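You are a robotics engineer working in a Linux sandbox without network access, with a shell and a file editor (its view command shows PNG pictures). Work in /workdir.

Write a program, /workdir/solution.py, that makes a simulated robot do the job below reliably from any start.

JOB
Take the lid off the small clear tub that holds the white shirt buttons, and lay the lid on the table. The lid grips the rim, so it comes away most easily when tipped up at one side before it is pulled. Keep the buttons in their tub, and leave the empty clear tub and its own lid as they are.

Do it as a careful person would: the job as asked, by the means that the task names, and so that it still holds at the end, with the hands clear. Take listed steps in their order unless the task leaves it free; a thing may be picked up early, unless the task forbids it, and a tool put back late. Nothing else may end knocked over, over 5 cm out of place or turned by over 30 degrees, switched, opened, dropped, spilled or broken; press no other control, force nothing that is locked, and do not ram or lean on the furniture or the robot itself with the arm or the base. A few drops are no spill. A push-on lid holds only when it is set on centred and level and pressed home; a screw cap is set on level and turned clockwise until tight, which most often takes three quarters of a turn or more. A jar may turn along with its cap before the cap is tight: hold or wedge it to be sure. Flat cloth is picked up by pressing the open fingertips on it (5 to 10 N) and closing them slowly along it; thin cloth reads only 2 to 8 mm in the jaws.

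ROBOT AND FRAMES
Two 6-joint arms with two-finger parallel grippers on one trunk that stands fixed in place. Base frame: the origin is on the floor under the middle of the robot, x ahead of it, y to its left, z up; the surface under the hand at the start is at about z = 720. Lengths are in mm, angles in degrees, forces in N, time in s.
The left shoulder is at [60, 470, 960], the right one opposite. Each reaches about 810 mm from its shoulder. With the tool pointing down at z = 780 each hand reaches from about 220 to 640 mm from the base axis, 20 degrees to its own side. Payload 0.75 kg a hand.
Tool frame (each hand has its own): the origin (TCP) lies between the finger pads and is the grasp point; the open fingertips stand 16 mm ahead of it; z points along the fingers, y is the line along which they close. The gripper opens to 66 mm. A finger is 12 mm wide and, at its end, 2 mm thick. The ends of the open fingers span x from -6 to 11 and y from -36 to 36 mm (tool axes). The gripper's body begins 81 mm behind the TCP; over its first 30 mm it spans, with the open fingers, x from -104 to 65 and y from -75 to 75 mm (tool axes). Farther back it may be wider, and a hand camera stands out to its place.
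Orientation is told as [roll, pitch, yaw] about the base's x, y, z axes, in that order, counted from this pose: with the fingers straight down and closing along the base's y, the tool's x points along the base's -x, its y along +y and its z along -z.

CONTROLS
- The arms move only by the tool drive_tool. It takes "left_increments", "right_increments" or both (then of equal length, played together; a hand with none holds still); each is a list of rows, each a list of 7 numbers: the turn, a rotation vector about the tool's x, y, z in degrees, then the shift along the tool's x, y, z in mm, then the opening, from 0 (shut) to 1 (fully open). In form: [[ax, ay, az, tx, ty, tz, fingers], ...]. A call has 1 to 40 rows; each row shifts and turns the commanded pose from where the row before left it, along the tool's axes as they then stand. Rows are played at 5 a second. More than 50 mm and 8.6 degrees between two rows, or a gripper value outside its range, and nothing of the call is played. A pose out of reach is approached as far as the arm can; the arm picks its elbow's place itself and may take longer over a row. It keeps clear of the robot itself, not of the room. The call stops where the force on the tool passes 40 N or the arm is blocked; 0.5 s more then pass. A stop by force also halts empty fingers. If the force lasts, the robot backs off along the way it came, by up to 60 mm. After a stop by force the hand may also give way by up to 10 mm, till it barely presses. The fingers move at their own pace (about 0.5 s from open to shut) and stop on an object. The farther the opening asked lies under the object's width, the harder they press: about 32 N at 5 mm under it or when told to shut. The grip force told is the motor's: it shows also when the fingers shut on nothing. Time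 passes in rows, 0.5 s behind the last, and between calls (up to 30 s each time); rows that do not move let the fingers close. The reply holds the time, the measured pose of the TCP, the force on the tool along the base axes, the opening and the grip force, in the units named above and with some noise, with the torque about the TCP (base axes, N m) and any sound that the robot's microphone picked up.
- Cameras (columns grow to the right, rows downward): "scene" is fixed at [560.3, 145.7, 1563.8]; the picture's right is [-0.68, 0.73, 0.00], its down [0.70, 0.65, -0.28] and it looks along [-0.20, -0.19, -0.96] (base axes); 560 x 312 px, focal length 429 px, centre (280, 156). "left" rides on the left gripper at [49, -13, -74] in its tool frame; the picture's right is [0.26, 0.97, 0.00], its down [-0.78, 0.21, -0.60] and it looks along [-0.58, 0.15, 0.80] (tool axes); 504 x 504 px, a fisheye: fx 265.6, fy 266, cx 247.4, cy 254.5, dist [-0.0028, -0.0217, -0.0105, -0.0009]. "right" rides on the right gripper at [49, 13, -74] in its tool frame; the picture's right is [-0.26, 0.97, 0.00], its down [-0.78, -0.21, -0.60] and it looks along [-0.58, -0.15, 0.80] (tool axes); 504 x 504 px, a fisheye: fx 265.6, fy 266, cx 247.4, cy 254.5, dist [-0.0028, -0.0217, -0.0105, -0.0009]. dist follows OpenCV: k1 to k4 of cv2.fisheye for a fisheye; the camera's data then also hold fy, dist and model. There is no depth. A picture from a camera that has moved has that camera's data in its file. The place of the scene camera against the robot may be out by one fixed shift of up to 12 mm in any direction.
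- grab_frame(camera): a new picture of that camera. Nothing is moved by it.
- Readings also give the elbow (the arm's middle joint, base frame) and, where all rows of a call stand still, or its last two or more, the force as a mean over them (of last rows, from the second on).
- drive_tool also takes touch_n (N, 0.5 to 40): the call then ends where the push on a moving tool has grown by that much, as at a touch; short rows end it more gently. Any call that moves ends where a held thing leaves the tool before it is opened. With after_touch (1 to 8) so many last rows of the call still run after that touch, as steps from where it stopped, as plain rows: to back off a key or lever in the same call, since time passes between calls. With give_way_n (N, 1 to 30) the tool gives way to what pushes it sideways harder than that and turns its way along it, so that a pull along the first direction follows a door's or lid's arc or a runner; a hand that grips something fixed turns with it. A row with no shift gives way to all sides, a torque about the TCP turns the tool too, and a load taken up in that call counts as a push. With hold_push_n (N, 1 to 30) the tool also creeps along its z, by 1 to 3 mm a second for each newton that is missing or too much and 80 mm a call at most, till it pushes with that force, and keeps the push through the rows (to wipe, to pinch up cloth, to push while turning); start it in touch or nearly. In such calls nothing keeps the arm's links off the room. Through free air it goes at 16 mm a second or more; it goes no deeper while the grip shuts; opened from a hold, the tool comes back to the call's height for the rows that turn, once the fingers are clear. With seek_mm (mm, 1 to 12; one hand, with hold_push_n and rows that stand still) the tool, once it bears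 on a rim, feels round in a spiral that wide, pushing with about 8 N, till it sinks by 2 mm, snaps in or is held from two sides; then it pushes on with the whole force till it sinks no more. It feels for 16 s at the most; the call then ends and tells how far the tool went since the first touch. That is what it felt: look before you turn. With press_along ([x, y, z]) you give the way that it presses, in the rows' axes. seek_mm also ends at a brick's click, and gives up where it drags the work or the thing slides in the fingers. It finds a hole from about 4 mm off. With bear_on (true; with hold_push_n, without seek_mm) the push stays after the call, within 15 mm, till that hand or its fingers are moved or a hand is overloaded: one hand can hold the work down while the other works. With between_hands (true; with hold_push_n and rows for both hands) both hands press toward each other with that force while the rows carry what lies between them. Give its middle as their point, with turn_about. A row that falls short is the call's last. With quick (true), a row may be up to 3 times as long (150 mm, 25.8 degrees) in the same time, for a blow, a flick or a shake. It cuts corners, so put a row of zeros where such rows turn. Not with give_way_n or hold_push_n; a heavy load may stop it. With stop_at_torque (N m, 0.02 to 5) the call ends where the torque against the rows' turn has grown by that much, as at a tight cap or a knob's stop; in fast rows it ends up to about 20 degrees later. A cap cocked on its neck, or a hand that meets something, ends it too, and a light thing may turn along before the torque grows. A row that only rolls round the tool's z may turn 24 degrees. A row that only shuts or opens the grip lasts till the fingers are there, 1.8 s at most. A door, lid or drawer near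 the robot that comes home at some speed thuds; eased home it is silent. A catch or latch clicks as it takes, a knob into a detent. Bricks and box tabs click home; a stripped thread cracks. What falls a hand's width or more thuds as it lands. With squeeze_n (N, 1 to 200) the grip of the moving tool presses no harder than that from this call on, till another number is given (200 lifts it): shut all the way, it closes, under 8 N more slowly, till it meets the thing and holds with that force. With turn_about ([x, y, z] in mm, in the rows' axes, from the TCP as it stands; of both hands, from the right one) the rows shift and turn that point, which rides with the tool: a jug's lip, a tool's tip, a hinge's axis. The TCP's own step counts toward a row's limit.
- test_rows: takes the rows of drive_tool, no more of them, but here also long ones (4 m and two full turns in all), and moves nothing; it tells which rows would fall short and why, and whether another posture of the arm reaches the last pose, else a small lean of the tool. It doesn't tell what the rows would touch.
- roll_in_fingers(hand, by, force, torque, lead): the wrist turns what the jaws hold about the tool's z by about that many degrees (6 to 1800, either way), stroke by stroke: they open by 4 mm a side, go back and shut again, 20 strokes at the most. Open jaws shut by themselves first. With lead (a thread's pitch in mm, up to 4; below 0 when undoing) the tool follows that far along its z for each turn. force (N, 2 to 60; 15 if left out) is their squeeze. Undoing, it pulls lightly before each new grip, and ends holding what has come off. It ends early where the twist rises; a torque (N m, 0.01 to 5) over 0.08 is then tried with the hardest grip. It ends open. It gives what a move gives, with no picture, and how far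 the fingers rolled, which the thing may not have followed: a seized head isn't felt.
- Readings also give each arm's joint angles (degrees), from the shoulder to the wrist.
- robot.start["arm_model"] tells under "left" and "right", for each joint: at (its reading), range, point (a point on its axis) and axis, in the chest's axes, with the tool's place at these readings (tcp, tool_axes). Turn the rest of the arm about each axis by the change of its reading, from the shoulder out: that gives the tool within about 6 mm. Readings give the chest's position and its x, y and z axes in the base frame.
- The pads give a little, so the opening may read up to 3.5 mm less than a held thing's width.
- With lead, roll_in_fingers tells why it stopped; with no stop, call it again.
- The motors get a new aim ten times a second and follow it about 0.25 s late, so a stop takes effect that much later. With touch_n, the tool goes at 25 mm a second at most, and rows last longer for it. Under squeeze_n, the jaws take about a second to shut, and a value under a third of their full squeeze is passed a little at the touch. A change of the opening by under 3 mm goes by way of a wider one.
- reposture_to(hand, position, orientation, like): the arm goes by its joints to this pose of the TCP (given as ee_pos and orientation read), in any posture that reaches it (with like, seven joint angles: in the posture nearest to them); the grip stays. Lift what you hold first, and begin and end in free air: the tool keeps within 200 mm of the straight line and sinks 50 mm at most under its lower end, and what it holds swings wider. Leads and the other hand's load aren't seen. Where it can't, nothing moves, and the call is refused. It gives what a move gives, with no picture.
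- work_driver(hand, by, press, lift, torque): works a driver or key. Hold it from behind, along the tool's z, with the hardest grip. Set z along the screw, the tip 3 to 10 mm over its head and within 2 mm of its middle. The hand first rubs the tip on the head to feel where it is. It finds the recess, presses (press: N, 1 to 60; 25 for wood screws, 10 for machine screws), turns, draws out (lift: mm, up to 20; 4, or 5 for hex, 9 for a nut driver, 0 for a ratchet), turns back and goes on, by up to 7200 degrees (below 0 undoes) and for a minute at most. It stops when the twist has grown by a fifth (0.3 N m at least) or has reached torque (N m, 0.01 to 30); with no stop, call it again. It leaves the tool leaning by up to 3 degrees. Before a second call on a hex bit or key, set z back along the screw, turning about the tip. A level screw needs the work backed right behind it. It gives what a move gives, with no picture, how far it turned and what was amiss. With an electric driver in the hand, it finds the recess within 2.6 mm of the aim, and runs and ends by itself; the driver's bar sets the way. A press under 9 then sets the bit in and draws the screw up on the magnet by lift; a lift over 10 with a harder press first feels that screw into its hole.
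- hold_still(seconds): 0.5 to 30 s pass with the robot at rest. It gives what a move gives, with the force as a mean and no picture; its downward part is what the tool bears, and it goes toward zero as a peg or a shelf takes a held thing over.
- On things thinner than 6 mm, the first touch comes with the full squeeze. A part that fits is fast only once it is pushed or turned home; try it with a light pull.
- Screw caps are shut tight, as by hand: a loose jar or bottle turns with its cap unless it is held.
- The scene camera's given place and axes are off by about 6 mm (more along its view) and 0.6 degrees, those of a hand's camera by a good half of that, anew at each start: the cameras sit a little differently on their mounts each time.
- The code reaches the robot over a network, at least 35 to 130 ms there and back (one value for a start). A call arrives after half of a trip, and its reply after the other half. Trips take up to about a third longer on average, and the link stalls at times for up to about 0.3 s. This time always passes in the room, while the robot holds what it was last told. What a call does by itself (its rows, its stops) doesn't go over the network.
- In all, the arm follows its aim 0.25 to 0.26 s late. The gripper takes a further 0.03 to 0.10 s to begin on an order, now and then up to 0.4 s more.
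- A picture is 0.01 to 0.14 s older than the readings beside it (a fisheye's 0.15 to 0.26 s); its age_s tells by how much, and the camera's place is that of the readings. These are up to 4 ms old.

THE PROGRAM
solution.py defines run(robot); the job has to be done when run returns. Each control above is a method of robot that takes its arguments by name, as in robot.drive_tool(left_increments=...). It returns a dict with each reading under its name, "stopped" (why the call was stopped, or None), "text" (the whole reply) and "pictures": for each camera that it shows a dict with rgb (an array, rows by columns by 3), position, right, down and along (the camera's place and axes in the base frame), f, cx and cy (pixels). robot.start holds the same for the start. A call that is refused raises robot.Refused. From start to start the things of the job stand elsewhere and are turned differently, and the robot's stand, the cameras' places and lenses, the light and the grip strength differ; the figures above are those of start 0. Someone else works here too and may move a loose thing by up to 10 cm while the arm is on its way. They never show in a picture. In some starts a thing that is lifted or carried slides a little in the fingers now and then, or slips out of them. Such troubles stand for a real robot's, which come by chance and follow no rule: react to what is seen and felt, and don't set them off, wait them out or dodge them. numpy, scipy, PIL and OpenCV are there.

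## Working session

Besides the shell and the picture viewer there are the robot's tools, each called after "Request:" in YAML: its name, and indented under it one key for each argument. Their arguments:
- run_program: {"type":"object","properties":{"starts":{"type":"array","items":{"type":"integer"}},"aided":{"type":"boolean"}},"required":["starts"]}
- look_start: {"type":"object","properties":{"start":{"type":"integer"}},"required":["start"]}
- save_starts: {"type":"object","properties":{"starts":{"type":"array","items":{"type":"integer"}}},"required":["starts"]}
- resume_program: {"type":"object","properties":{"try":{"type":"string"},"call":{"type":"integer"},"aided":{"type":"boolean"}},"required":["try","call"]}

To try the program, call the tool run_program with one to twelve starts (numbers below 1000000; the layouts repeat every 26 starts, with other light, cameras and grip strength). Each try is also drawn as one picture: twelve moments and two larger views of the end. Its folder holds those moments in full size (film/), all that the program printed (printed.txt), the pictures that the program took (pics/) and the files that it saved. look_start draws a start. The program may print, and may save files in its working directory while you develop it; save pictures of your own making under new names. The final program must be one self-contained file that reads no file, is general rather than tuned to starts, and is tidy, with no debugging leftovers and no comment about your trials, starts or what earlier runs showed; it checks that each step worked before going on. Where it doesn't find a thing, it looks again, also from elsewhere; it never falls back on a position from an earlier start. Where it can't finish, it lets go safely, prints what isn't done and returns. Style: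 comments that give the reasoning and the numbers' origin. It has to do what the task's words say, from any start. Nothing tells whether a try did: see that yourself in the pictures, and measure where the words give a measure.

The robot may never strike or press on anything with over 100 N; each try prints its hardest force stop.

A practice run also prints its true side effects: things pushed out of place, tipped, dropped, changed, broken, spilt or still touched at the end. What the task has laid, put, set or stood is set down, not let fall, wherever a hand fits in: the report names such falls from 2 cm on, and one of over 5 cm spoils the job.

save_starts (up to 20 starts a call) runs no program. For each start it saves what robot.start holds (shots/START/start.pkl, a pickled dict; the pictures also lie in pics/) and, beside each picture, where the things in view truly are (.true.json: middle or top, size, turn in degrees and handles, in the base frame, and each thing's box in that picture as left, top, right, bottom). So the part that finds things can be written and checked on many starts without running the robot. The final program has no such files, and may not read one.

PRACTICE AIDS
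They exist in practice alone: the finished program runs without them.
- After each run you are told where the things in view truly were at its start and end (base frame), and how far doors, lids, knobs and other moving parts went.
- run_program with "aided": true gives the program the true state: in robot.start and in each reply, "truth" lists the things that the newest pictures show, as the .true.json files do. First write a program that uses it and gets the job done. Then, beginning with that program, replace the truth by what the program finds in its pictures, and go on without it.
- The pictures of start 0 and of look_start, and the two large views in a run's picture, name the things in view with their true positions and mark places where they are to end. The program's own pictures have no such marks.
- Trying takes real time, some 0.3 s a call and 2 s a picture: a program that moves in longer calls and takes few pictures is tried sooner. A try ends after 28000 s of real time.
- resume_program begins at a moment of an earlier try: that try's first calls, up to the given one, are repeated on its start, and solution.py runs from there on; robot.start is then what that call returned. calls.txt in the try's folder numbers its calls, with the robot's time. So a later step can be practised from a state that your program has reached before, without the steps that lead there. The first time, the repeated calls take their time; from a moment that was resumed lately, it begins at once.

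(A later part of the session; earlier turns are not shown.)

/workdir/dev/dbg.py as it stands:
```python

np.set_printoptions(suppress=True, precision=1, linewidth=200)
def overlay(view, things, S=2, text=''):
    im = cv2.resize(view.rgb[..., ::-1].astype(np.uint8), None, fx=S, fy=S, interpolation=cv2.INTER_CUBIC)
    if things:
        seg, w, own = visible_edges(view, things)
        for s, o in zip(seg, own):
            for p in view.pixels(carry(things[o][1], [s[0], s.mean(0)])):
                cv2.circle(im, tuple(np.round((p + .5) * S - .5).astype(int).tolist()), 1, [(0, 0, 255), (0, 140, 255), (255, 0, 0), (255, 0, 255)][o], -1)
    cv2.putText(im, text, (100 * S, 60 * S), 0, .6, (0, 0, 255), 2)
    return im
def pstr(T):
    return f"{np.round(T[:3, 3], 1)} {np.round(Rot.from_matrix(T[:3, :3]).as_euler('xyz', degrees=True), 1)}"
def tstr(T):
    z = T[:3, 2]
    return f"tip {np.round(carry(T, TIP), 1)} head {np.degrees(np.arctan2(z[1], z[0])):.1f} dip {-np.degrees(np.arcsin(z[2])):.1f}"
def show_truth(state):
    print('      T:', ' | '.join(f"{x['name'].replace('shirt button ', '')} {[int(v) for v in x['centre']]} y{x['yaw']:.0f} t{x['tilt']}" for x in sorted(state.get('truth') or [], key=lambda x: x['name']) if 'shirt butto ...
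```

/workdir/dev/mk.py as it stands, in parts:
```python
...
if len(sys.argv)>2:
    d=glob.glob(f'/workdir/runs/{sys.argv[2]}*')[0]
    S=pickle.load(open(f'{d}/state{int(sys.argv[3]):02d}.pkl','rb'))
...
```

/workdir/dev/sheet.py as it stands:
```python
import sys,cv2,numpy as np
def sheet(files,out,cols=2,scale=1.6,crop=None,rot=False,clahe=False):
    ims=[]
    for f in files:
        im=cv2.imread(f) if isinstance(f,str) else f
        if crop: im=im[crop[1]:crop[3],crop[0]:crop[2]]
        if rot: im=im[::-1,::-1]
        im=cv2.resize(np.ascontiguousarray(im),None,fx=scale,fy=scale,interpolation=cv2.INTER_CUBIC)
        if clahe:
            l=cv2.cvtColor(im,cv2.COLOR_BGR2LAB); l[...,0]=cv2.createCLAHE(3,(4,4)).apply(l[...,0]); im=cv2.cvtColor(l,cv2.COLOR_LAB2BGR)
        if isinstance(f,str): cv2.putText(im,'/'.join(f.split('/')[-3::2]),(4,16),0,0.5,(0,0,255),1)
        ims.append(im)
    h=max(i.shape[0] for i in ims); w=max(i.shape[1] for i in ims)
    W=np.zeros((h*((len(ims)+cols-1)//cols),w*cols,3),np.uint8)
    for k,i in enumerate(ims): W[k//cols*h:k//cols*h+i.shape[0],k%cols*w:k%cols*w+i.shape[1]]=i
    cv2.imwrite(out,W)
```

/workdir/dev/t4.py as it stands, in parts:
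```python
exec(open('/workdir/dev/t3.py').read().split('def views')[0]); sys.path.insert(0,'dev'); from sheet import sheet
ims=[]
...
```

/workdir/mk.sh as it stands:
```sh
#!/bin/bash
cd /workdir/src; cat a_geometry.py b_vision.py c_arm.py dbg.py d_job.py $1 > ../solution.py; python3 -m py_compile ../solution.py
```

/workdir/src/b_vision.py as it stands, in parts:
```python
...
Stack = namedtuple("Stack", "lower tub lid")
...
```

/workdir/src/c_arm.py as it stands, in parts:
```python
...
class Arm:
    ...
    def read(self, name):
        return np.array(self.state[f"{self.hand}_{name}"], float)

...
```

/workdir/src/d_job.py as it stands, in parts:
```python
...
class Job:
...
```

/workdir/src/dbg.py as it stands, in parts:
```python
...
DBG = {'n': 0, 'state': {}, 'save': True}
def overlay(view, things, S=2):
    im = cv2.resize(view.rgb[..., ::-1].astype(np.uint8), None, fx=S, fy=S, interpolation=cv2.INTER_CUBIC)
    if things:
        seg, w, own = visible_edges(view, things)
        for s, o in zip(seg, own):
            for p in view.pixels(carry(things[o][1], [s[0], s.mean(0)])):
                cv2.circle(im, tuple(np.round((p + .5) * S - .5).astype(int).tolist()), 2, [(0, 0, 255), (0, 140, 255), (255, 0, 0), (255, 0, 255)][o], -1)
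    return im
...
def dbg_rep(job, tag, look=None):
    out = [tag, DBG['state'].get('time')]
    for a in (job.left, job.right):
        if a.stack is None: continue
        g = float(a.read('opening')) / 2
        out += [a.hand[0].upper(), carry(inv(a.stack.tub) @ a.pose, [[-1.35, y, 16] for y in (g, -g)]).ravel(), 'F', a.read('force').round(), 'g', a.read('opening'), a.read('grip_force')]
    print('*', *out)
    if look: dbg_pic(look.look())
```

Request:
run_program:
  starts: [1,2,21]
  aided: true

```text
start 1: the program ran to its end; ended at 104 s after 69 calls; force stops 0; side effects: shirt button tub broken; picture: runs/021_start1/film.png
truly, at the start (base frame, mm): shirt button tub middle [560.0, 79.0, 782.0], turned 0.0 degrees; white table top [570.0, 165.0, 720.0], turned -90.0 degrees; shirt button tub lid middle [560.0, 79.0, 801.0], turned 0.0 degrees; 11 mm shirt button middle [547.0, 83.0, 766.0], turned -8.0 degrees; 11 mm shirt button middle [560.0, 77.0, 766.0], turned 58.0 degrees; 11 mm shirt button middle [576.0, 94.0, 766.0], turned 82.0 degrees; 15 mm domed button middle [485.0, 411.0, 727.0], turned -26.0 degrees; 12.5 mm flower button middle [505.0, 403.0, 730.0], turned 52.0 degrees; 15 mm flower button middle [495.0, 410.0, 726.0], turned 81.0 degrees; 15 mm domed button middle [499.0, 413.0, 729.0], turned 84.0 degrees; 11 mm shirt button middle [572.0, 61.0, 766.0], turned 41.0 degrees; 12.5 mm button middle [512.0, 405.0, 726.0], turned 176.0 degrees; 12.5 mm button middle [508.0, 415.0, 730.0], turned -53.0 degrees; 10 mm button middle [526.0, 405.0, 731.0], turned -140.0 degrees; 15 mm button middle [498.0, 424.0, 730.0], turned 48.0 degrees; 10 mm button middle [486.0, 430.0, 728.0], turned -159.0 degrees
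truly, at the end (base frame, mm): shirt button tub middle [556.0, 87.0, 783.0], turned -7.0 degrees; white table top [570.0, 165.0, 720.0], turned -90.0 degrees; 11 mm shirt button middle [539.0, 72.0, 767.0], turned -10.0 degrees; 11 mm shirt button middle [552.0, 71.0, 767.0], turned 67.0 degrees; 11 mm shirt button middle [567.0, 67.0, 767.0], turned 35.0 degrees; shirt button tub lid middle [420.0, 85.0, 723.0], turned 3.0 degrees; 11 mm shirt button middle [557.0, 84.0, 767.0], turned 51.0 degrees; 11 mm shirt button middle [544.0, 90.0, 767.0], turned -14.0 degrees; 11 mm shirt button middle [570.0, 84.0, 767.0], turned 34.0 degrees; 11 mm shirt button middle [546.0, 106.0, 767.0], turned -12.0 degrees; 11 mm shirt button middle [560.0, 104.0, 767.0], turned 43.0 degrees; sorting tub lid middle [592.0, 79.0, 760.0], turned -93.0 degrees; 11 mm shirt button middle [575.0, 99.0, 767.0], turned 75.0 degrees; sorting tub middle [592.0, 79.0, 740.0], turned -93.0 degrees; 15 mm domed button middle [485.0, 411.0, 727.0], turned -26.0 degrees; 10 mm button middle [486.0, 430.0, 728.0], turned -159.0 degrees
truly, parts that move: scale tare button slides from 0 (shut) to 2 (open) mm: -0 at the start, -0 to -0 on the way, -0 at the end
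592 79 760 y-93 t0
fit16 q0.33 (539.6 98.9 757.0; -3.7 -2.0 2.4) in lo (-10.1 -37.9 42.0; 0.0 0.0 90.8) lid (-1.9 -1.5 40.3; 0.2 -3.6 1.2)
   settle left [ 1.1  0.2 -0.5] 0.3
fit17 q0.31 (550.0 75.1 745.8; 4.7 -5.9 -2.0) in lo (1.6 -25.3 42.0; 0.0 0.0 89.9) lid (-0.2 2.5 39.4; -3.2 0.3 -1.0)
   settle left [-0.7  0.3 -0.2] 0.2
fit18 q0.26 (544.7 75.4 749.5; 4.4 -5.4 -2.0) in lo (0.0 -25.5 42.0; 0.0 0.0 90.4) lid (-2.3 6.8 39.3; -2.4 -1.0 -0.2)
   settle left [ 0.1 -0.6 -0.3] 0.3
* under 78.4 L [ 5.3 55.9 25.8  5.1 49.6 55.1] F [ 19.  -4. -12.] g 29.9 0.1 R [ -53.2 -108.9   21.2  -39.3  -92.8   83.7] F [ 2.  2. -7.] g 66.0 0.0
* tipped 83.2 L [ 5.  53.9 61.6  5.1 47.7 90.8] F [ 19.  -4. -12.] g 29.9 0.1 R [ -52.8 -108.6   22.8  -39.   -92.6   85.3] F [ 3.  3. -5.] g 66.0 0.0
      T: tub 554 85 783 y-6 t1 | lid 551 86 815 y0 t16 | S 592 79 740 y-93 t0 | S lid 592 79 760 y-92 t1
* pinched 87.0 L [ 4.  54.2 62.1  4.1 53.2 66.9] F [-13.   3.   6.] g 4.9 33.1 R [ -52.5 -108.7   23.6  -38.8  -92.7   86.2] F [ 5.  4. -6.] g 66.0 0.0
      T: tub 556 86 783 y-6 t1 | lid 551 86 815 y0 t17 | S 592 79 740 y-93 t0 | S lid 592 79 760 y-92 t1
* lifted 88.8 L [ 4.8 54.  89.4  4.8 52.9 94.2] F [ 20.  -5. -11.] g 4.9 33.6 R [ -52.6 -108.7   23.9  -38.9  -92.7   86.5] F [ 4.  4. -6.] g 66.0 0.1
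      T: tub 556 87 783 y-7 t0 | lid 549 84 842 y0 t17 | S 592 79 740 y-93 t0 | S lid 592 79 760 y-93 t0
* above 93.3 L [-137.3   40.1   45.  -137.3   37.6   49.2] F [-11.   6.   7.] g 4.9 33.3 R [ -52.4 -108.6   24.7  -38.8  -92.7   87.3] F [ 3.  3. -5.] g 66.0 0.1
      T: tub 556 87 783 y-7 t0 | lid 415 81 765 y2 t36 | S 592 79 740 y-93 t0 | S lid 592 79 760 y-93 t0
* far edge down 96.4 L [-134.2   46.1   19.7 -134.1   43.3   24.7] F [-11.   6.  14.] g 5.7 33.2 R [ -52.3 -108.5   25.2  -38.7  -92.6   87.8] F [ 3.  3. -5.] g 66.0 0.1
      T: tub 556 87 783 y-7 t0 | lid 420 84 750 y1 t27 | S 592 79 740 y-93 t0 | S lid 592 79 760 y-93 t0
* lowered 100.2 L [-139.    56.4  -25.  -139.1   27.    26.2] F [-13.   8.  16.] g 59.0 0.2 R [ -52.2 -108.4   25.6  -38.7  -92.6   88.3] F [ 2.  3. -4.] g 66.0 0.1
      T: tub 556 87 783 y-7 t0 | lid 420 86 726 y3 t3 | S 592 79 740 y-93 t0 | S lid 592 79 760 y-93 t0
tip z [-0.5 -4.4  3.4]
* laid 104.1 L [-138.6  101.5   54.  -138.5   52.6   88.4] F [12. -7. -9.] g 59.8 0.0 R [ -52.5 -108.9   25.4  -38.9  -92.7   87.9] F [ 2.  1. -5.] g 66.0 0.1
      T: tub 556 87 783 y-7 t0 | lid 420 85 723 y3 t0 | S 592 79 740 y-93 t0 | S lid 592 79 760 y-93 t0

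start 2: the program ran to its end; ended at 109 s after 71 calls; force stops 0; side effects: shirt button tub broken; picture: runs/021_start2/film.png
truly, at the start (base frame, mm): shirt button tub middle [560.0, 29.0, 782.0], turned 0.0 degrees; white table top [570.0, 115.0, 720.0], turned -90.0 degrees; shirt button tub lid middle [560.0, 29.0, 801.0], turned 0.0 degrees; 15 mm domed button middle [486.0, 361.0, 727.0], turned -26.0 degrees; 12.5 mm flower button middle [506.0, 353.0, 730.0], turned 52.0 degrees; 15 mm domed button middle [499.0, 362.0, 729.0], turned 84.0 degrees; 15 mm button middle [498.0, 374.0, 730.0], turned 48.0 degrees; 12.5 mm button middle [508.0, 365.0, 730.0], turned -54.0 degrees; 10 mm button middle [486.0, 380.0, 728.0], turned -159.0 degrees; 10 mm button middle [526.0, 355.0, 731.0], turned -140.0 degrees; 12.5 mm domed button middle [540.0, 355.0, 734.0], turned -161.0 degrees; 12.5 mm flower button middle [486.0, 392.0, 728.0], turned -63.0 degrees; 12.5 mm button middle [535.0, 353.0, 729.0], turned 42.0 degrees; 12.5 mm button middle [520.0, 366.0, 728.0], turned -97.0 degrees; 15 mm flower button middle [515.0, 376.0, 730.0], turned 102.0 degrees; 15 mm flower button middle [531.0, 373.0, 731.0], turned -61.0 degrees
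truly, at the end (base frame, mm): shirt button tub middle [555.0, 39.0, 782.0], turned -2.0 degrees; white table top [570.0, 115.0, 720.0], turned -90.0 degrees; 11 mm shirt button middle [538.0, 24.0, 765.0], turned -6.0 degrees; shirt button tub lid middle [415.0, 60.0, 723.0], turned 2.0 degrees; 11 mm shirt button middle [551.0, 24.0, 765.0], turned 72.0 degrees; 11 mm shirt button middle [566.0, 21.0, 765.0], turned 39.0 degrees; 11 mm shirt button middle [542.0, 43.0, 765.0], turned -10.0 degrees; 11 mm shirt button middle [555.0, 37.0, 765.0], turned 55.0 degrees; 11 mm shirt button middle [568.0, 38.0, 765.0], turned 39.0 degrees; 11 mm shirt button middle [543.0, 58.0, 765.0], turned -8.0 degrees; sorting tub lid middle [590.0, 30.0, 758.0], turned -90.0 degrees; 11 mm shirt button middle [557.0, 57.0, 765.0], turned 48.0 degrees; 11 mm shirt button middle [572.0, 53.0, 765.0], turned 79.0 degrees; sorting tub middle [590.0, 30.0, 740.0], turned -90.0 degrees; scale middle [538.0, -310.0, 729.0], turned -87.0 degrees; 15 mm domed button middle [486.0, 361.0, 727.0], turned -26.0 degrees
0.6
fit17 q0.35 (554.8 27.3 764.0; -1.1 -0.4 -0.3) in lo (-1.5 -31.2 42.0; 0.0 0.0 91.0) lid (-4.2 1.2 41.0; -1.2 0.7 -0.2)
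   settle left [-1.7  1.3 -3.8] 0.9
   settle left [ 1.2 -0.5  1.4] 0.4
fit18 q0.40 (557.1 28.6 764.9; -1.6 -0.8 -0.1) in lo (-2.6 -30.4 42.0; 0.0 0.0 92.0) lid (-4.9 2.2 41.9; -0.5 0.1 -0.7)
   settle left [-0.3  1.4  1.1] 0.5
   settle left [1.3 0.  0.6] 0.3
* under 82.4 L [ 6.5 56.6 26.6  6.5 50.3 55.9] F [-16.   8.   9.] g 30.0 0.1 R [ -48.5 -112.    27.7  -35.4  -92.7   89.5] F [ 3.  2. -7.] g 66.0 0.0
      T: tub 555 39 782 y-5 t0 | lid 554 44 805 y1 t0 | S 589 30 740 y-90 t0 | S lid 589 30 758 y-90 t0
* tipped 87.2 L [ 5.3 53.2 63.1  5.1 47.  92.5] F [ 22.  -8. -12.] g 30.0 0.1 R [ -48.5 -111.6   28.8  -35.5  -92.4   90.6] F [ 3.  3. -7.] g 66.0 0.0
      T: tub 554 37 782 y-4 t0 | lid 553 39 814 y2 t14 | S 589 30 740 y-90 t0 | S lid 589 30 758 y-90 t0
* pinched 91.0 L [ 5.5 55.1 64.4  5.5 54.1 69.5] F [0. 0. 2.] g 5.2 22.5 R [ -48.5 -111.4   29.5  -35.5  -92.3   91.3] F [ 3.  2. -6.] g 66.0 0.1
      T: tub 554 39 782 y-3 t0 | lid 554 41 815 y2 t14 | S 590 30 740 y-90 t0 | S lid 590 30 758 y-90 t0
* lifted 93.0 L [ 5.  54.6 90.7  5.  53.5 95.7] F [ 22.  -7. -12.] g 5.2 22.0 R [ -48.4 -111.3   29.8  -35.6  -92.2   91.6] F [ 3.  2. -6.] g 66.0 0.0
      T: tub 555 39 782 y-2 t0 | lid 554 42 841 y2 t15 | S 590 30 740 y-90 t0 | S lid 590 30 758 y-90 t0
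* above 97.8 L [-136.1   49.4   31.9 -136.1   46.8   36.4] F [-12.   8.   7.] g 5.2 21.6 R [ -48.3 -111.3   30.6  -35.5  -92.1   92.4] F [ 3.  1. -5.] g 66.0 0.1
      T: tub 555 39 782 y-2 t0 | lid 413 42 764 y2 t35 | S 590 30 740 y-90 t0 | S lid 590 30 758 y-90 t0
* far edge down 101.0 L [-132.    55.2    8.6 -132.    52.4   13.6] F [-12.   8.  13.] g 5.8 21.9 R [ -48.2 -111.    31.2  -35.4  -91.9   93.1] F [ 3.  1. -5.] g 66.0 0.1
      T: tub 555 39 782 y-2 t0 | lid 416 44 748 y1 t26 | S 590 30 740 y-90 t0 | S lid 590 30 758 y-90 t0
* lowered 104.9 L [-134.3   64.4  -34.7 -134.6   35.1   15.9] F [-12.   9.  16.] g 58.5 0.0 R [ -48.1 -110.8   31.7  -35.4  -91.8   93.6] F [ 3.  1. -5.] g 66.0 0.0
      T: tub 555 39 782 y-2 t0 | lid 414 47 727 y1 t3 | S 590 30 740 y-90 t0 | S lid 590 30 758 y-90 t0
tip z [ 1.1 -4.2  4.5]
* laid 108.9 L [-136.   108.3   41.7 -136.2   59.7   76. ] F [14. -9. -7.] g 59.5 0.0 R [ -48.1 -110.7   32.3  -35.4  -91.8   94.2] F [ 2.  1. -4.] g 66.0 0.1
      T: tub 555 39 782 y-2 t0 | lid 415 60 723 y2 t0 | S 590 30 740 y-90 t0 | S lid 590 30 758 y-90 t0

start 21: the program ran to its end; ended at 113 s after 71 calls; force stops 0; side effects: none; picture: runs/021_start21/film.png
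truly, at the start (base frame, mm): shirt button tub middle [560.0, 79.0, 782.0], turned 0.0 degrees; white table top [570.0, 165.0, 720.0], turned -90.0 degrees; shirt button tub lid middle [560.0, 79.0, 801.0], turned 0.0 degrees; 11 mm shirt button middle [548.0, 98.0, 766.0], turned -6.0 degrees; 11 mm shirt button middle [576.0, 94.0, 766.0], turned 82.0 degrees; scale tare button middle [487.0, -200.0, 739.0], slid to -0.0 (shut 0.0, open 2.0); thread spool middle [420.0, -291.0, 741.0], turned -90.0 degrees; sorting tub lid middle [590.0, 80.0, 758.0], turned -90.0 degrees; 15 mm domed button middle [485.0, 411.0, 727.0], turned -26.0 degrees; sorting tub middle [590.0, 80.0, 740.0], turned -90.0 degrees; 15 mm domed button middle [499.0, 413.0, 729.0], turned 84.0 degrees; 12.5 mm button middle [508.0, 415.0, 730.0], turned -53.0 degrees; 15 mm button middle [498.0, 424.0, 730.0], turned 48.0 degrees; scale middle [570.0, -141.0, 729.0], turned -87.0 degrees; 12.5 mm flower button middle [486.0, 442.0, 728.0], turned -63.0 degrees; 12.5 mm flower button middle [495.0, 440.0, 726.0], turned 36.0 degrees
truly, at the end (base frame, mm): shirt button tub middle [561.0, 85.0, 783.0], turned 2.0 degrees; white table top [570.0, 165.0, 720.0], turned -90.0 degrees; 11 mm shirt button middle [547.0, 68.0, 767.0], turned -2.0 degrees; shirt button tub lid middle [423.0, 80.0, 723.0], turned 4.0 degrees; 11 mm shirt button middle [560.0, 69.0, 767.0], turned 77.0 degrees; 11 mm shirt button middle [575.0, 67.0, 767.0], turned 44.0 degrees; 11 mm shirt button middle [549.0, 87.0, 767.0], turned -6.0 degrees; 11 mm shirt button middle [563.0, 83.0, 767.0], turned 60.0 degrees; 11 mm shirt button middle [575.0, 85.0, 767.0], turned 43.0 degrees; 11 mm shirt button middle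 [549.0, 105.0, 767.0], turned -4.0 degrees; sorting tub lid middle [593.0, 79.0, 760.0], turned -88.0 degrees; 11 mm shirt button middle [563.0, 105.0, 767.0], turned 52.0 degrees; 11 mm shirt button middle [578.0, 102.0, 767.0], turned 84.0 degrees; scale middle [570.0, -141.0, 729.0], turned -87.0 degrees; sorting tub middle [592.0, 79.0, 740.0], turned -90.0 degrees; scale tare button middle [487.0, -200.0, 739.0], slid to -0.0 (shut 0.0, open 2.0)
truly, parts that move: scale tare button slides from 0 (shut) to 2 (open) mm: -0 at the start, -0 to -0 on the way, -0 at the end
2.0) in lo (10.5 32.4 42.0; 0.0 0.0 -89.1) lid (-0.6 2.8 38.9; -1.3 2.9 -2.3)
   settle left [0.4 0.4 0.5] 0.2
fit16 q0.27 (541.4 78.0 744.1; 4.4 -0.8 -3.7) in lo (6.0 31.4 42.0; 0.0 0.0 -92.0) lid (-1.8 2.1 44.4; -4.3 3.0 -1.1)
   settle left [-1.1  0.5 -1.2] 0.6
   settle left [ 0.3 -0.7 -1. ] 0.4
fit17 q0.34 (542.4 73.6 744.9; 5.4 -2.5 -1.3) in lo (6.3 30.3 42.0; 0.0 0.0 -90.9) lid (0.7 1.4 42.5; -3.3 4.7 0.0)
   settle left [ 0.9 -1.1  1.9] 0.6
   settle left [ 0.6 -0.5  1.3] 0.4
* under 85.1 L [ 5.9 56.1 27.3  5.7 49.9 56.7] F [ 21.  -5. -14.] g 30.0 0.0 R [ -62.6 -109.5   26.2  -48.5  -90.    87.7] F [ 5.  2. -6.] g 66.0 0.2
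      T: tub 560 85 783 y2 t0 | lid 562 88 804 y3 t4 | S 592 79 740 y-90 t0 | S lid 592 79 760 y-88 t0
* tipped 90.2 L [ 4.5 54.1 60.2  4.8 47.8 89.5] F [ 15.  -4. -10.] g 30.0 0.1 R [ -62.4 -109.1   27.4  -48.4  -89.7   88.9] F [ 3.  3. -7.] g 66.0 0.2
      T: tub 560 83 783 y2 t0 | lid 561 81 814 y5 t13 | S 592 79 740 y-90 t0 | S lid 592 79 760 y-88 t0
* pinched 94.2 L [ 6.6 52.6 63.6  6.6 51.5 69.2] F [-0. -1.  4.] g 5.8 33.0 R [ -62.3 -108.9   28.1  -48.3  -89.6   89.6] F [ 3.  2. -5.] g 66.0 0.0
      T: tub 561 84 784 y2 t2 | lid 563 80 815 y3 t14 | S 592 79 740 y-90 t0 | S lid 593 79 761 y-88 t2
* lifted 96.3 L [ 5.7 54.5 90.   5.7 53.3 95.6] F [ 21.  -7. -10.] g 5.8 33.2 R [ -62.3 -108.7   28.4  -48.3  -89.4   89.9] F [ 3.  2. -4.] g 66.0 0.2
      T: tub 561 85 783 y2 t0 | lid 560 80 842 y3 t15 | S 592 79 740 y-90 t0 | S lid 593 79 760 y-88 t0
* above 101.2 L [-136.6   42.    35.8 -136.6   39.1   40.9] F [-12.   7.   7.] g 5.8 33.3 R [ -62.2 -108.5   29.3  -48.3  -89.2   90.9] F [ 3.  2. -5.] g 66.0 0.0
      T: tub 561 85 783 y2 t0 | lid 422 77 759 y4 t34 | S 592 79 740 y-90 t0 | S lid 593 79 760 y-88 t0
* far edge down 104.5 L [-131.6   49.2    9.5 -131.6   45.9   15.5] F [-11.   7.  12.] g 6.9 32.7 R [ -62.2 -108.4   29.8  -48.3  -89.1   91.4] F [ 2.  2. -3.] g 66.0 0.1
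      T: tub 561 85 783 y2 t0 | lid 426 81 744 y2 t22 | S 592 79 740 y-90 t0 | S lid 593 79 760 y-88 t0
* lowered 108.5 L [-136.6   56.3  -27.8 -136.4   27.3   23. ] F [-17.  15.  25.] g 58.5 0.1 R [ -62.  -108.1   30.5  -48.2  -88.9   92.1] F [ 3.  2. -4.] g 66.0 0.0
      T: tub 561 85 783 y2 t0 | lid 423 80 723 y4 t0 | S 592 79 740 y-90 t0 | S lid 593 79 760 y-88 t0
tip z [ 0.1 -4.7  7.8]
* laid 112.8 L [-134.6  100.    45.2 -134.9   51.2   79.7] F [  3.  -2. -10.] g 59.8 0.1 R [ -62.1 -108.1   30.9  -48.3  -89.    92.5] F [ 2.  2. -3.] g 66.0 0.1
```

```bash
cd /workdir && for s in 1 2 21; do echo == $s; grep -v settle runs/021_start$s/printed.txt | sed -n '1,/^\* down/p' | sed 's/  */ /g' | cut -c1-170; done
```

```text
== 1
mount [ 3.6 -1.4 0.6] 0.78
fit1 q0.39 (561.2 80.5 749.1; 2.8 -3.4 -3.2) in lo (0.3 -30.2 42.0; 0.0 0.0 89.6) 
 T: tub 560 79 782 y0 t0 | lid 560 79 801 y0 t0 | S 590 80 740 y-90 t0 | S lid 590 80 758 y-90 t0
fit2 q0.26 (583.6 76.9 788.8; 2.5 3.7 -92.8) in lo (-25.8 -3.4 42.0; 0.0 0.0 90.7) 
fit3 q0.49 (549.1 73.3 742.7; 1.2 -2.8 -2.3) in lo (2.0 -30.1 42.0; 0.0 0.0 90.5) 
mount [2.2 2.1 0.5] 0.66
fit4 q0.32 (549.2 87.1 755.3; -4.5 -2.3 3.3) in lo (2.5 -30.3 42.0; 0.0 0.0 90.9) 
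fit5 q0.38 (549.0 90.8 752.6; -2.9 -1.9 4.4) in lo (1.1 -29.9 42.0; 0.0 0.0 91.1) 
fit6 q0.47 (548.1 73.6 745.9; 3.1 -2.3 -2.9) in lo (-0.4 -29.3 42.0; 0.0 0.0 90.3) 
fit7 q0.34 (548.5 88.4 751.9; -2.8 -3.0 3.5) in lo (1.1 -29.7 42.0; 0.0 0.0 90.7) 
fit8 q0.29 (547.9 89.6 754.2; -2.7 -2.4 3.1) in lo (0.7 -29.7 42.0; 0.0 0.0 90.7) 
* touch 44.2 L [ 20.5 55.2 18.2 -13.6 55. 18. ] F [10. -3. -8.] g 34.1 0.6 R [ 0.4 -51.4 17.1 5.6 -53.4 23.3] F [-15. -16. 10.] g 8.3 0.0
 T: tub 563 80 782 y1 t1 | lid 563 81 801 y1 t1 | S 590 80 740 y-90 t0 | S lid 590 80 758 y-90 t0
* 6N 46.2 L [ 17.9 55.3 22.4 -16.4 55.3 22.4] F [ 10. 3. -10.] g 34.3 0.5 R [ -4.1 -47.8 20.6 1. -49.8 26.6] F [ 15. 6. -16.] g 8.1 0.0
 T: tub 559 82 786 y-1 t1 | lid 559 82 805 y-1 t1 | S 589 80 740 y-90 t0 | S lid 589 80 758 y-90 t0
* full 48.2 L [ 15.8 53.3 24.2 -18.4 53.8 24. ] F [ 7. 15. -4.] g 34.3 0.3 R [ -7.6 -42.5 26.8 -3. -44.3 32.4] F [ -5. -24. 1.] g 7.5 0.2
 T: tub 556 84 790 y-2 t3 | lid 556 85 808 y-2 t3 | S 589 80 740 y-90 t0 | S lid 589 80 758 y-90 t0
 >> heard: crack
gap 12 10.9
 >> heard: pop
gap 16 15.3
gap 20 19.8
gap 24 23.1
gap 28 27.6
* pried 52.7 L [ 12.1 49.5 25. -22.2 50.5 25. ] F [-1. 18. -1.] g 34.3 1.9 R [-14.4 -38.5 20.6 2.7 -45. 41.2] F [ -1. -19. -1.] g 27.6 0.1
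 T: tub 551 84 786 y-4 t0 | lid 549 86 810 y1 t4 | S 589 80 740 y-90 t0 | S lid 589 80 758 y-90 t0
* 6N 54.4 L [ 10.5 50.3 24.3 -23.8 51.4 24.2] F [17. 3. -6.] g 34.3 1.3 R [-15.1 -38. 22.1 2. -44.5 43. ] F [-2. -8. 0.] g 27.8 0.1
 T: tub 549 85 787 y-3 t1 | lid 548 87 810 y2 t6 | S 589 80 740 y-90 t0 | S lid 589 80 758 y-90 t0
* down 57.0 L [ 18. 51.3 18.3 -16. 52.5 18. ] F [-20. 14. 9.] g 34.1 0.6 R [ -7.2 -37.6 17.7 9.9 -44.2 38.6] F [-15. -20. 10.] g 27.8 0.1
== 2
mount [0.5 0.5 0.4] 0.74
fit1 q0.39 (553.7 28.6 759.6; 0.6 0.9 -1.8) in lo (1.1 -30.4 42.0; 0.0 0.0 90.6) 
 T: tub 560 29 782 y0 t0 | lid 560 29 801 y0 t0 | S 590 30 740 y-90 t0 | S lid 590 30 758 y-90 t0
fit2 q0.21 (583.8 23.5 711.9; -0.9 0.8 -92.5) in lo (-24.9 -2.8 42.0; 0.0 0.0 88.5) 
fit3 q0.46 (555.3 24.4 764.6; -1.6 0.4 -2.0) in lo (1.9 -29.7 42.0; 0.0 0.0 90.5) 
mount [-1. -0.4 2.2] 0.61
fit4 q0.34 (563.0 27.4 768.5; 0.9 0.2 -2.0) in lo (2.1 -30.2 42.0; 0.0 0.0 90.2) 
fit5 q0.37 (562.3 28.5 770.1; 2.4 1.0 -1.3) in lo (1.3 -30.3 42.0; 0.0 0.0 90.7) 
fit6 q0.48 (557.9 25.5 764.0; -0.6 0.1 -2.1) in lo (0.7 -28.5 42.0; 0.0 0.0 90.4) 
fit7 q0.36 (561.0 27.7 769.9; 2.1 0.3 -0.5) in lo (1.7 -30.2 42.0; 0.0 0.0 90.7) 
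fit8 q0.37 (561.0 29.3 770.2; 2.5 0.3 -1.4) in lo (2.3 -31.3 42.0; 0.0 0.0 89.9) 
* touch 44.7 L [ 20.6 56.5 16.1 -13.4 56.1 16.2] F [ 22. -6. -11.] g 34.0 0.3 R [ -0.5 -50.9 18.8 4.6 -52.9 24.9] F [-12. -12. 9.] g 8.2 0.1
 T: tub 563 32 783 y1 t1 | lid 563 32 801 y1 t1 | S 590 30 740 y-90 t0 | S lid 590 30 758 y-90 t0
* 6N 46.9 L [ 17.4 56.4 22.1 -17. 56.2 22.6] F [ 17. -1. -11.] g 34.4 1.0 R [ -3.7 -48.2 23.5 1.3 -50.1 29.6] F [ 13. 5. -15.] g 8.1 0.0
 T: tub 560 33 789 y1 t0 | lid 560 33 807 y1 t0 | S 589 30 740 y-90 t0 | S lid 589 30 758 y-90 t0
* full 49.1 L [ 15.5 55.5 23.5 -18.9 55.5 24. ] F [ 2. 15. -4.] g 34.4 0.6 R [ -7.1 -43.4 27.5 -2.5 -45.2 33.1] F [ 0. -17. -1.] g 7.5 0.2
 T: tub 557 35 791 y0 t2 | lid 557 36 809 y0 t2 | S 589 30 740 y-90 t0 | S lid 589 30 758 y-90 t0
 >> heard: pop
gap 12 11.7
 >> heard: crack
gap 16 14.8
gap 20 19.1
gap 24 23.2
gap 28 27.4
* pried 54.0 L [ 12. 52.1 24.7 -22.4 52.7 25. ] F [ 3. 17. -2.] g 34.4 0.9 R [-13.4 -39.9 22. 3.4 -46.3 42.7] F [ 1. -17. -3.] g 27.4 0.0
 T: tub 552 35 788 y-2 t2 | lid 551 38 812 y3 t4 | S 589 30 740 y-90 t0 | S lid 589 30 758 y-90 t0
* 6N 55.8 L [ 11.2 52.8 24.8 -23.2 53.5 25.2] F [ 6. 5. -2.] g 34.4 1.5 R [-13.7 -39.8 23.6 3.3 -46.3 44.7] F [ 2. -6. -4.] g 27.9 0.0
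 T: tub 552 36 789 y-2 t1 | lid 550 38 812 y3 t4 | S 589 30 740 y-90 t0 | S lid 589 30 758 y-90 t0
* down 58.6 L [ 19.4 55.3 18. -15. 56.3 18.3] F [-24. 15. 8.] g 34.4 1.9 R [ -6.3 -38.3 20.5 10.6 -44.9 41.9] F [-14. -16. 8.] g 28.1 0.0
== 21
mount [-1.5 -2. -2.4] 0.75
fit1 q0.40 (550.6 83.4 745.6; 4.2 -0.7 -2.3) in lo (-0.3 30.4 42.0; 0.0 0.0 -88.9) 
 T: tub 560 79 782 y0 t0 | lid 560 79 801 y0 t0 | S 590 80 740 y-90 t0 | S lid 590 80 758 y-90 t0
fit2 q0.42 (542.1 73.7 746.0; 3.1 -0.3 -1.6) in lo (-1.9 30.3 42.0; 0.0 0.0 -88.9) 
mount [-0.3 -0.8 0.8] 0.71
fit3 q0.32 (540.4 102.9 784.2; 2.8 -1.7 2.1) in lo (-1.7 30.5 42.0; 0.0 0.0 -89.3) 
fit4 q0.38 (542.4 96.7 780.1; 3.5 -1.2 1.6) in lo (-0.9 30.1 42.0; 0.0 0.0 -88.9) 
fit5 q0.37 (543.9 72.1 747.4; 3.4 -0.7 -1.5) in lo (-1.2 28.8 42.0; 0.0 0.0 -88.7) 
fit6 q0.38 (538.1 93.1 778.3; 3.4 -0.9 1.9) in lo (-2.0 31.1 42.0; 0.0 0.0 -89.0) 
fit7 q0.39 (537.9 92.9 778.2; 3.0 -1.1 3.1) in lo (-1.4 30.5 42.0; 0.0 0.0 -88.6) 
* touch 45.0 L [ 14.8 52.9 14.4 -19.2 53.1 14.5] F [ 16. -3. -10.] g 34.0 0.7 R [ 2. -51.6 19.5 6.7 -53.4 25.2] F [-15. -16. 9.] g 7.6 0.1
 T: tub 564 81 783 y2 t1 | lid 564 81 801 y2 t1 | S 590 80 740 y-90 t0 | S lid 590 80 758 y-90 t0
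* 6N 47.2 L [ 12.1 53.6 17.7 -22.1 53.9 18.1] F [ 11. 1. -12.] g 34.2 0.2 R [ -0.9 -47.7 25.1 3.8 -49.4 30.7] F [ 15. 6. -12.] g 7.5 0.0
 T: tub 561 82 787 y2 t2 | lid 561 83 806 y2 t2 | S 590 80 740 y-90 t0 | S lid 590 80 758 y-90 t0
* full 49.5 L [ 10.3 52.3 19.6 -23.9 52.8 20.4] F [-2. 18. -1.] g 34.2 0.9 R [ -2.5 -44.4 28.3 1.8 -46. 33.6] F [ -3. -21. -1.] g 7.0 0.0
 T: tub 559 83 790 y3 t3 | lid 559 84 808 y3 t3 | S 590 80 740 y-90 t0 | S lid 590 80 758 y-90 t0
gap 12 11.4
 >> heard: pop
gap 16 15.4
gap 20 18.8
gap 24 23.2
gap 28 27.4
* pried 54.4 L [ 8.9 51.6 20.1 -25.3 52.5 20.6] F [-5. 20. -0.] g 34.2 0.3 R [ -7.3 -42.2 23.9 9.5 -48.7 44.5] F [ -1. -20. -1.] g 27.4 0.0
 T: tub 556 83 788 y1 t1 | lid 557 85 811 y5 t6 | S 590 80 740 y-90 t0 | S lid 590 80 758 y-90 t0
* 6N 56.2 L [ 8.4 53.3 21.1 -25.8 54.3 21.8] F [-11. 11. 1.] g 34.2 0.4 R [ -7.5 -41.9 24.6 9.5 -48.4 45.8] F [ 1. -8. -2.] g 27.9 0.0
 T: tub 556 84 789 y1 t1 | lid 557 87 812 y5 t6 | S 590 80 740 y-90 t0 | S lid 590 80 758 y-90 t0
* down 59.1 L [ 16.7 55. 12.8 -17.3 55.8 13.5] F [-22. 13. 9.] g 34.0 0.3 R [ 1.6 -40.1 25.2 18.2 -46.8 46.4] F [-16. -20. 10.] g 27.8 0.0
```

```bash
cd /workdir && for s in 1 2 21; do echo == $s; grep -v settle runs/021_start$s/printed.txt | sed -n '/^\* down/,/^\* under/p' | sed 's/  */ /g' | cut -c1-170 | grep -v '^\*'; done; sed -n 20,34p runs/021_start1/calls.txt
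python3 - <<'E'
s=open('/workdir/src/dbg.py').read()
s=s.replace("def overlay(","""import builtins
def print(*a):
    if DBG['save']: builtins.print(*a, file=open('dbg.txt', 'a'))
def overlay(""",1)
s=s.replace("    print('*', *out)\n","""    print('*', *out)
    plain = lambda v: v.tolist() if isinstance(v, np.ndarray) else tuple(map(plain, v)) if isinstance(v, tuple) else v
    keep = {a.hand: {k: plain(getattr(a, k)) for k in ('force', 'lag', 'command', 'gap', 'mount', 'stack')} for a in (job.left, job.right)}
    keep['job'] = {k: plain(v) for k, v in vars(job).items() if k not in ('robot', 'state', 'left', 'right')}
    keep['model'] = DBG['state']['arm_model']
    open(f"s_{DBG['state']['time']:.1f}.txt", 'w').write(repr(keep))
""")
s+='''def dbg_restore(robot, keep):
    robot.start['arm_model'] = keep['model']
    job = Job(robot)
    arr = lambda v: np.array(v) if isinstance(v, list) else Stack(*map(arr, v)) if isinstance(v, tuple) else v
    for o, d in ((job.left, keep['left']), (job.right, keep['right']), (job, keep['job'])):
        for k, v in d.items(): setattr(o, k, arr(v))
    return job
'''
open('/workdir/src/dbg.py','w').write(s)
E
cat > dev/rs.py <<'E'
"""rs.py RUN TAG script : solution that resumes at the report TAG of RUN"""
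import sys,glob,os
d=glob.glob(f'/workdir/runs/{sys.argv[1]}')[0]
t=[l[len(sys.argv[2])+3:].split()[0] for l in open(d+'/dbg.txt') if l.startswith(f'* {sys.argv[2]} ')][0]
open('/tmp/tail.py','w').write('\nKEEP = '+open(f'{d}/s_{t}.txt').read()+'\n'+open(sys.argv[3]).read())
os.system('/workdir/mk.sh /tmp/tail.py')
print([l.strip() for l in open(d+'/calls.txt') if abs(float(l.split()[1])-float(t))<.25])
E
cat > dev/pp <<'E'
#!/bin/bash
# pp RUNGLOB [from] [to]
for d in $(ls -d /workdir/runs/$1); do echo "== $(basename $d)"; grep -v '^   settle' $d/dbg.txt | sed -n "/${2:-.}/,/${3:-zzzz}/p" | sed 's/  */ /g' | cut -c1-${W:-170}; done
E
cat > dev/vs.py <<'E'
import sys,glob; sys.path.insert(0,'/workdir/dev')
from sheet import *
ims=[]
for d in sorted(glob.glob('/workdir/runs/'+sys.argv[1])):
  for n in eval('np.r_['+sys.argv[2]+']'):
    im=cv2.imread(f'{d}/v{n:02d}.jpg')
    if im is None: continue
    im=im[100:760,170:830].copy() if im.shape[0]>900 else cv2.resize(im,(660,368))
    cv2.putText(im,f'{d.split("/")[-1]} v{n}',(4,24),0,.9,(0,0,255),2); ims.append(im)
sheet(ims,'/workdir/pics/a.png',cols=3 if len(ims)<=6 else 4,scale=.75 if len(ims)<=6 else .58)
E
```

```text
== 1
 T: tub 557 86 783 y-3 t2 | lid 554 89 805 y3 t7 | S 594 79 740 y-91 t0 | S lid 594 79 761 y-91 t2
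fit15 q0.49 (556.5 78.5 748.7; 3.9 -2.6 -4.1) in lo (0.6 -24.7 42.0; 0.0 0.0 90.0) lid (-0.5 2.8 38.5; -3.9 0.1 -0.6)
 T: tub 555 85 783 y-6 t0 | lid 552 89 804 y0 t4 | S 592 79 740 y-93 t0 | S lid 592 79 760 y-93 t0
fit16 q0.33 (539.6 98.9 757.0; -3.7 -2.0 2.4) in lo (-10.1 -37.9 42.0; 0.0 0.0 90.8) lid (-1.9 -1.5 40.3; 0.2 -3.6 1.2)
fit17 q0.31 (550.0 75.1 745.8; 4.7 -5.9 -2.0) in lo (1.6 -25.3 42.0; 0.0 0.0 89.9) lid (-0.2 2.5 39.4; -3.2 0.3 -1.0)
fit18 q0.26 (544.7 75.4 749.5; 4.4 -5.4 -2.0) in lo (0.0 -25.5 42.0; 0.0 0.0 90.4) lid (-2.3 6.8 39.3; -2.4 -1.0 -0.2)
== 2
 T: tub 560 38 784 y-2 t2 | lid 558 41 807 y3 t6 | S 589 30 740 y-90 t0 | S lid 589 30 758 y-90 t0
fit15 q0.43 (556.0 26.2 765.0; -1.7 -0.1 -2.0) in lo (1.6 -29.9 42.0; 0.0 0.0 89.4) lid (-4.1 1.5 40.7; -1.2 0.4 0.3)
 T: tub 555 40 782 y-4 t0 | lid 554 44 805 y1 t0 | S 589 30 740 y-90 t0 | S lid 589 30 758 y-90 t0
fit16 q0.29 (555.1 40.4 772.4; 3.2 0.6 -5.4) in lo (-12.4 -34.4 42.0; 0.0 0.0 86.7) lid (-0.4 1.8 41.3; -1.7 0.5 2.5)
fit17 q0.35 (554.8 27.3 764.0; -1.1 -0.4 -0.3) in lo (-1.5 -31.2 42.0; 0.0 0.0 91.0) lid (-4.2 1.2 41.0; -1.2 0.7 -0.2)
fit18 q0.40 (557.1 28.6 764.9; -1.6 -0.8 -0.1) in lo (-2.6 -30.4 42.0; 0.0 0.0 92.0) lid (-4.9 2.2 41.9; -0.5 0.1 -0.7)
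== 21
 T: tub 565 87 786 y2 t6 | lid 566 92 807 y3 t8 | S 592 80 740 y-90 t0 | S lid 593 79 763 y-91 t6
fit14 q0.42 (543.6 78.8 747.7; 3.9 -0.2 -6.5) in lo (4.6 29.4 42.0; 0.0 0.0 -93.1) lid (-2.4 3.0 44.5; -3.5 2.3 -0.5)
 T: tub 559 88 783 y1 t0 | lid 561 90 804 y3 t4 | S 592 79 740 y-90 t0 | S lid 592 79 760 y-89 t0
fit15 q0.31 (539.6 104.5 785.2; 4.3 -1.4 2.0) in lo (10.5 32.4 42.0; 0.0 0.0 -89.1) lid (-0.6 2.8 38.9; -1.3 2.9 -2.3)
fit16 q0.27 (541.4 78.0 744.1; 4.4 -0.8 -3.7) in lo (6.0 31.4 42.0; 0.0 0.0 -92.0) lid (-1.8 2.1 44.4; -4.3 3.0 -1.1)
fit17 q0.34 (542.4 73.6 744.9; 5.4 -2.5 -1.3) in lo (6.3 30.3 42.0; 0.0 0.0 -90.9) lid (0.7 1.4 42.5; -3.3 4.7 0.0)
20 40.3 s drive_tool
21 41.6 s drive_tool
22 42.6 s drive_tool
23 44.2 s drive_tool
24 44.2 s grab_frame
25 46.2 s drive_tool
26 46.2 s grab_frame
27 48.2 s drive_tool
28 48.3 s grab_frame
29 49.2 s drive_tool
30 50.0 s drive_tool
31 50.9 s drive_tool
32 51.7 s drive_tool
33 52.7 s drive_tool
34 52.8 s grab_frame
```

```bash
cd /workdir && python3 dev/vs.py '021_start[12]' '15:19'
```

```text
(no output)
```

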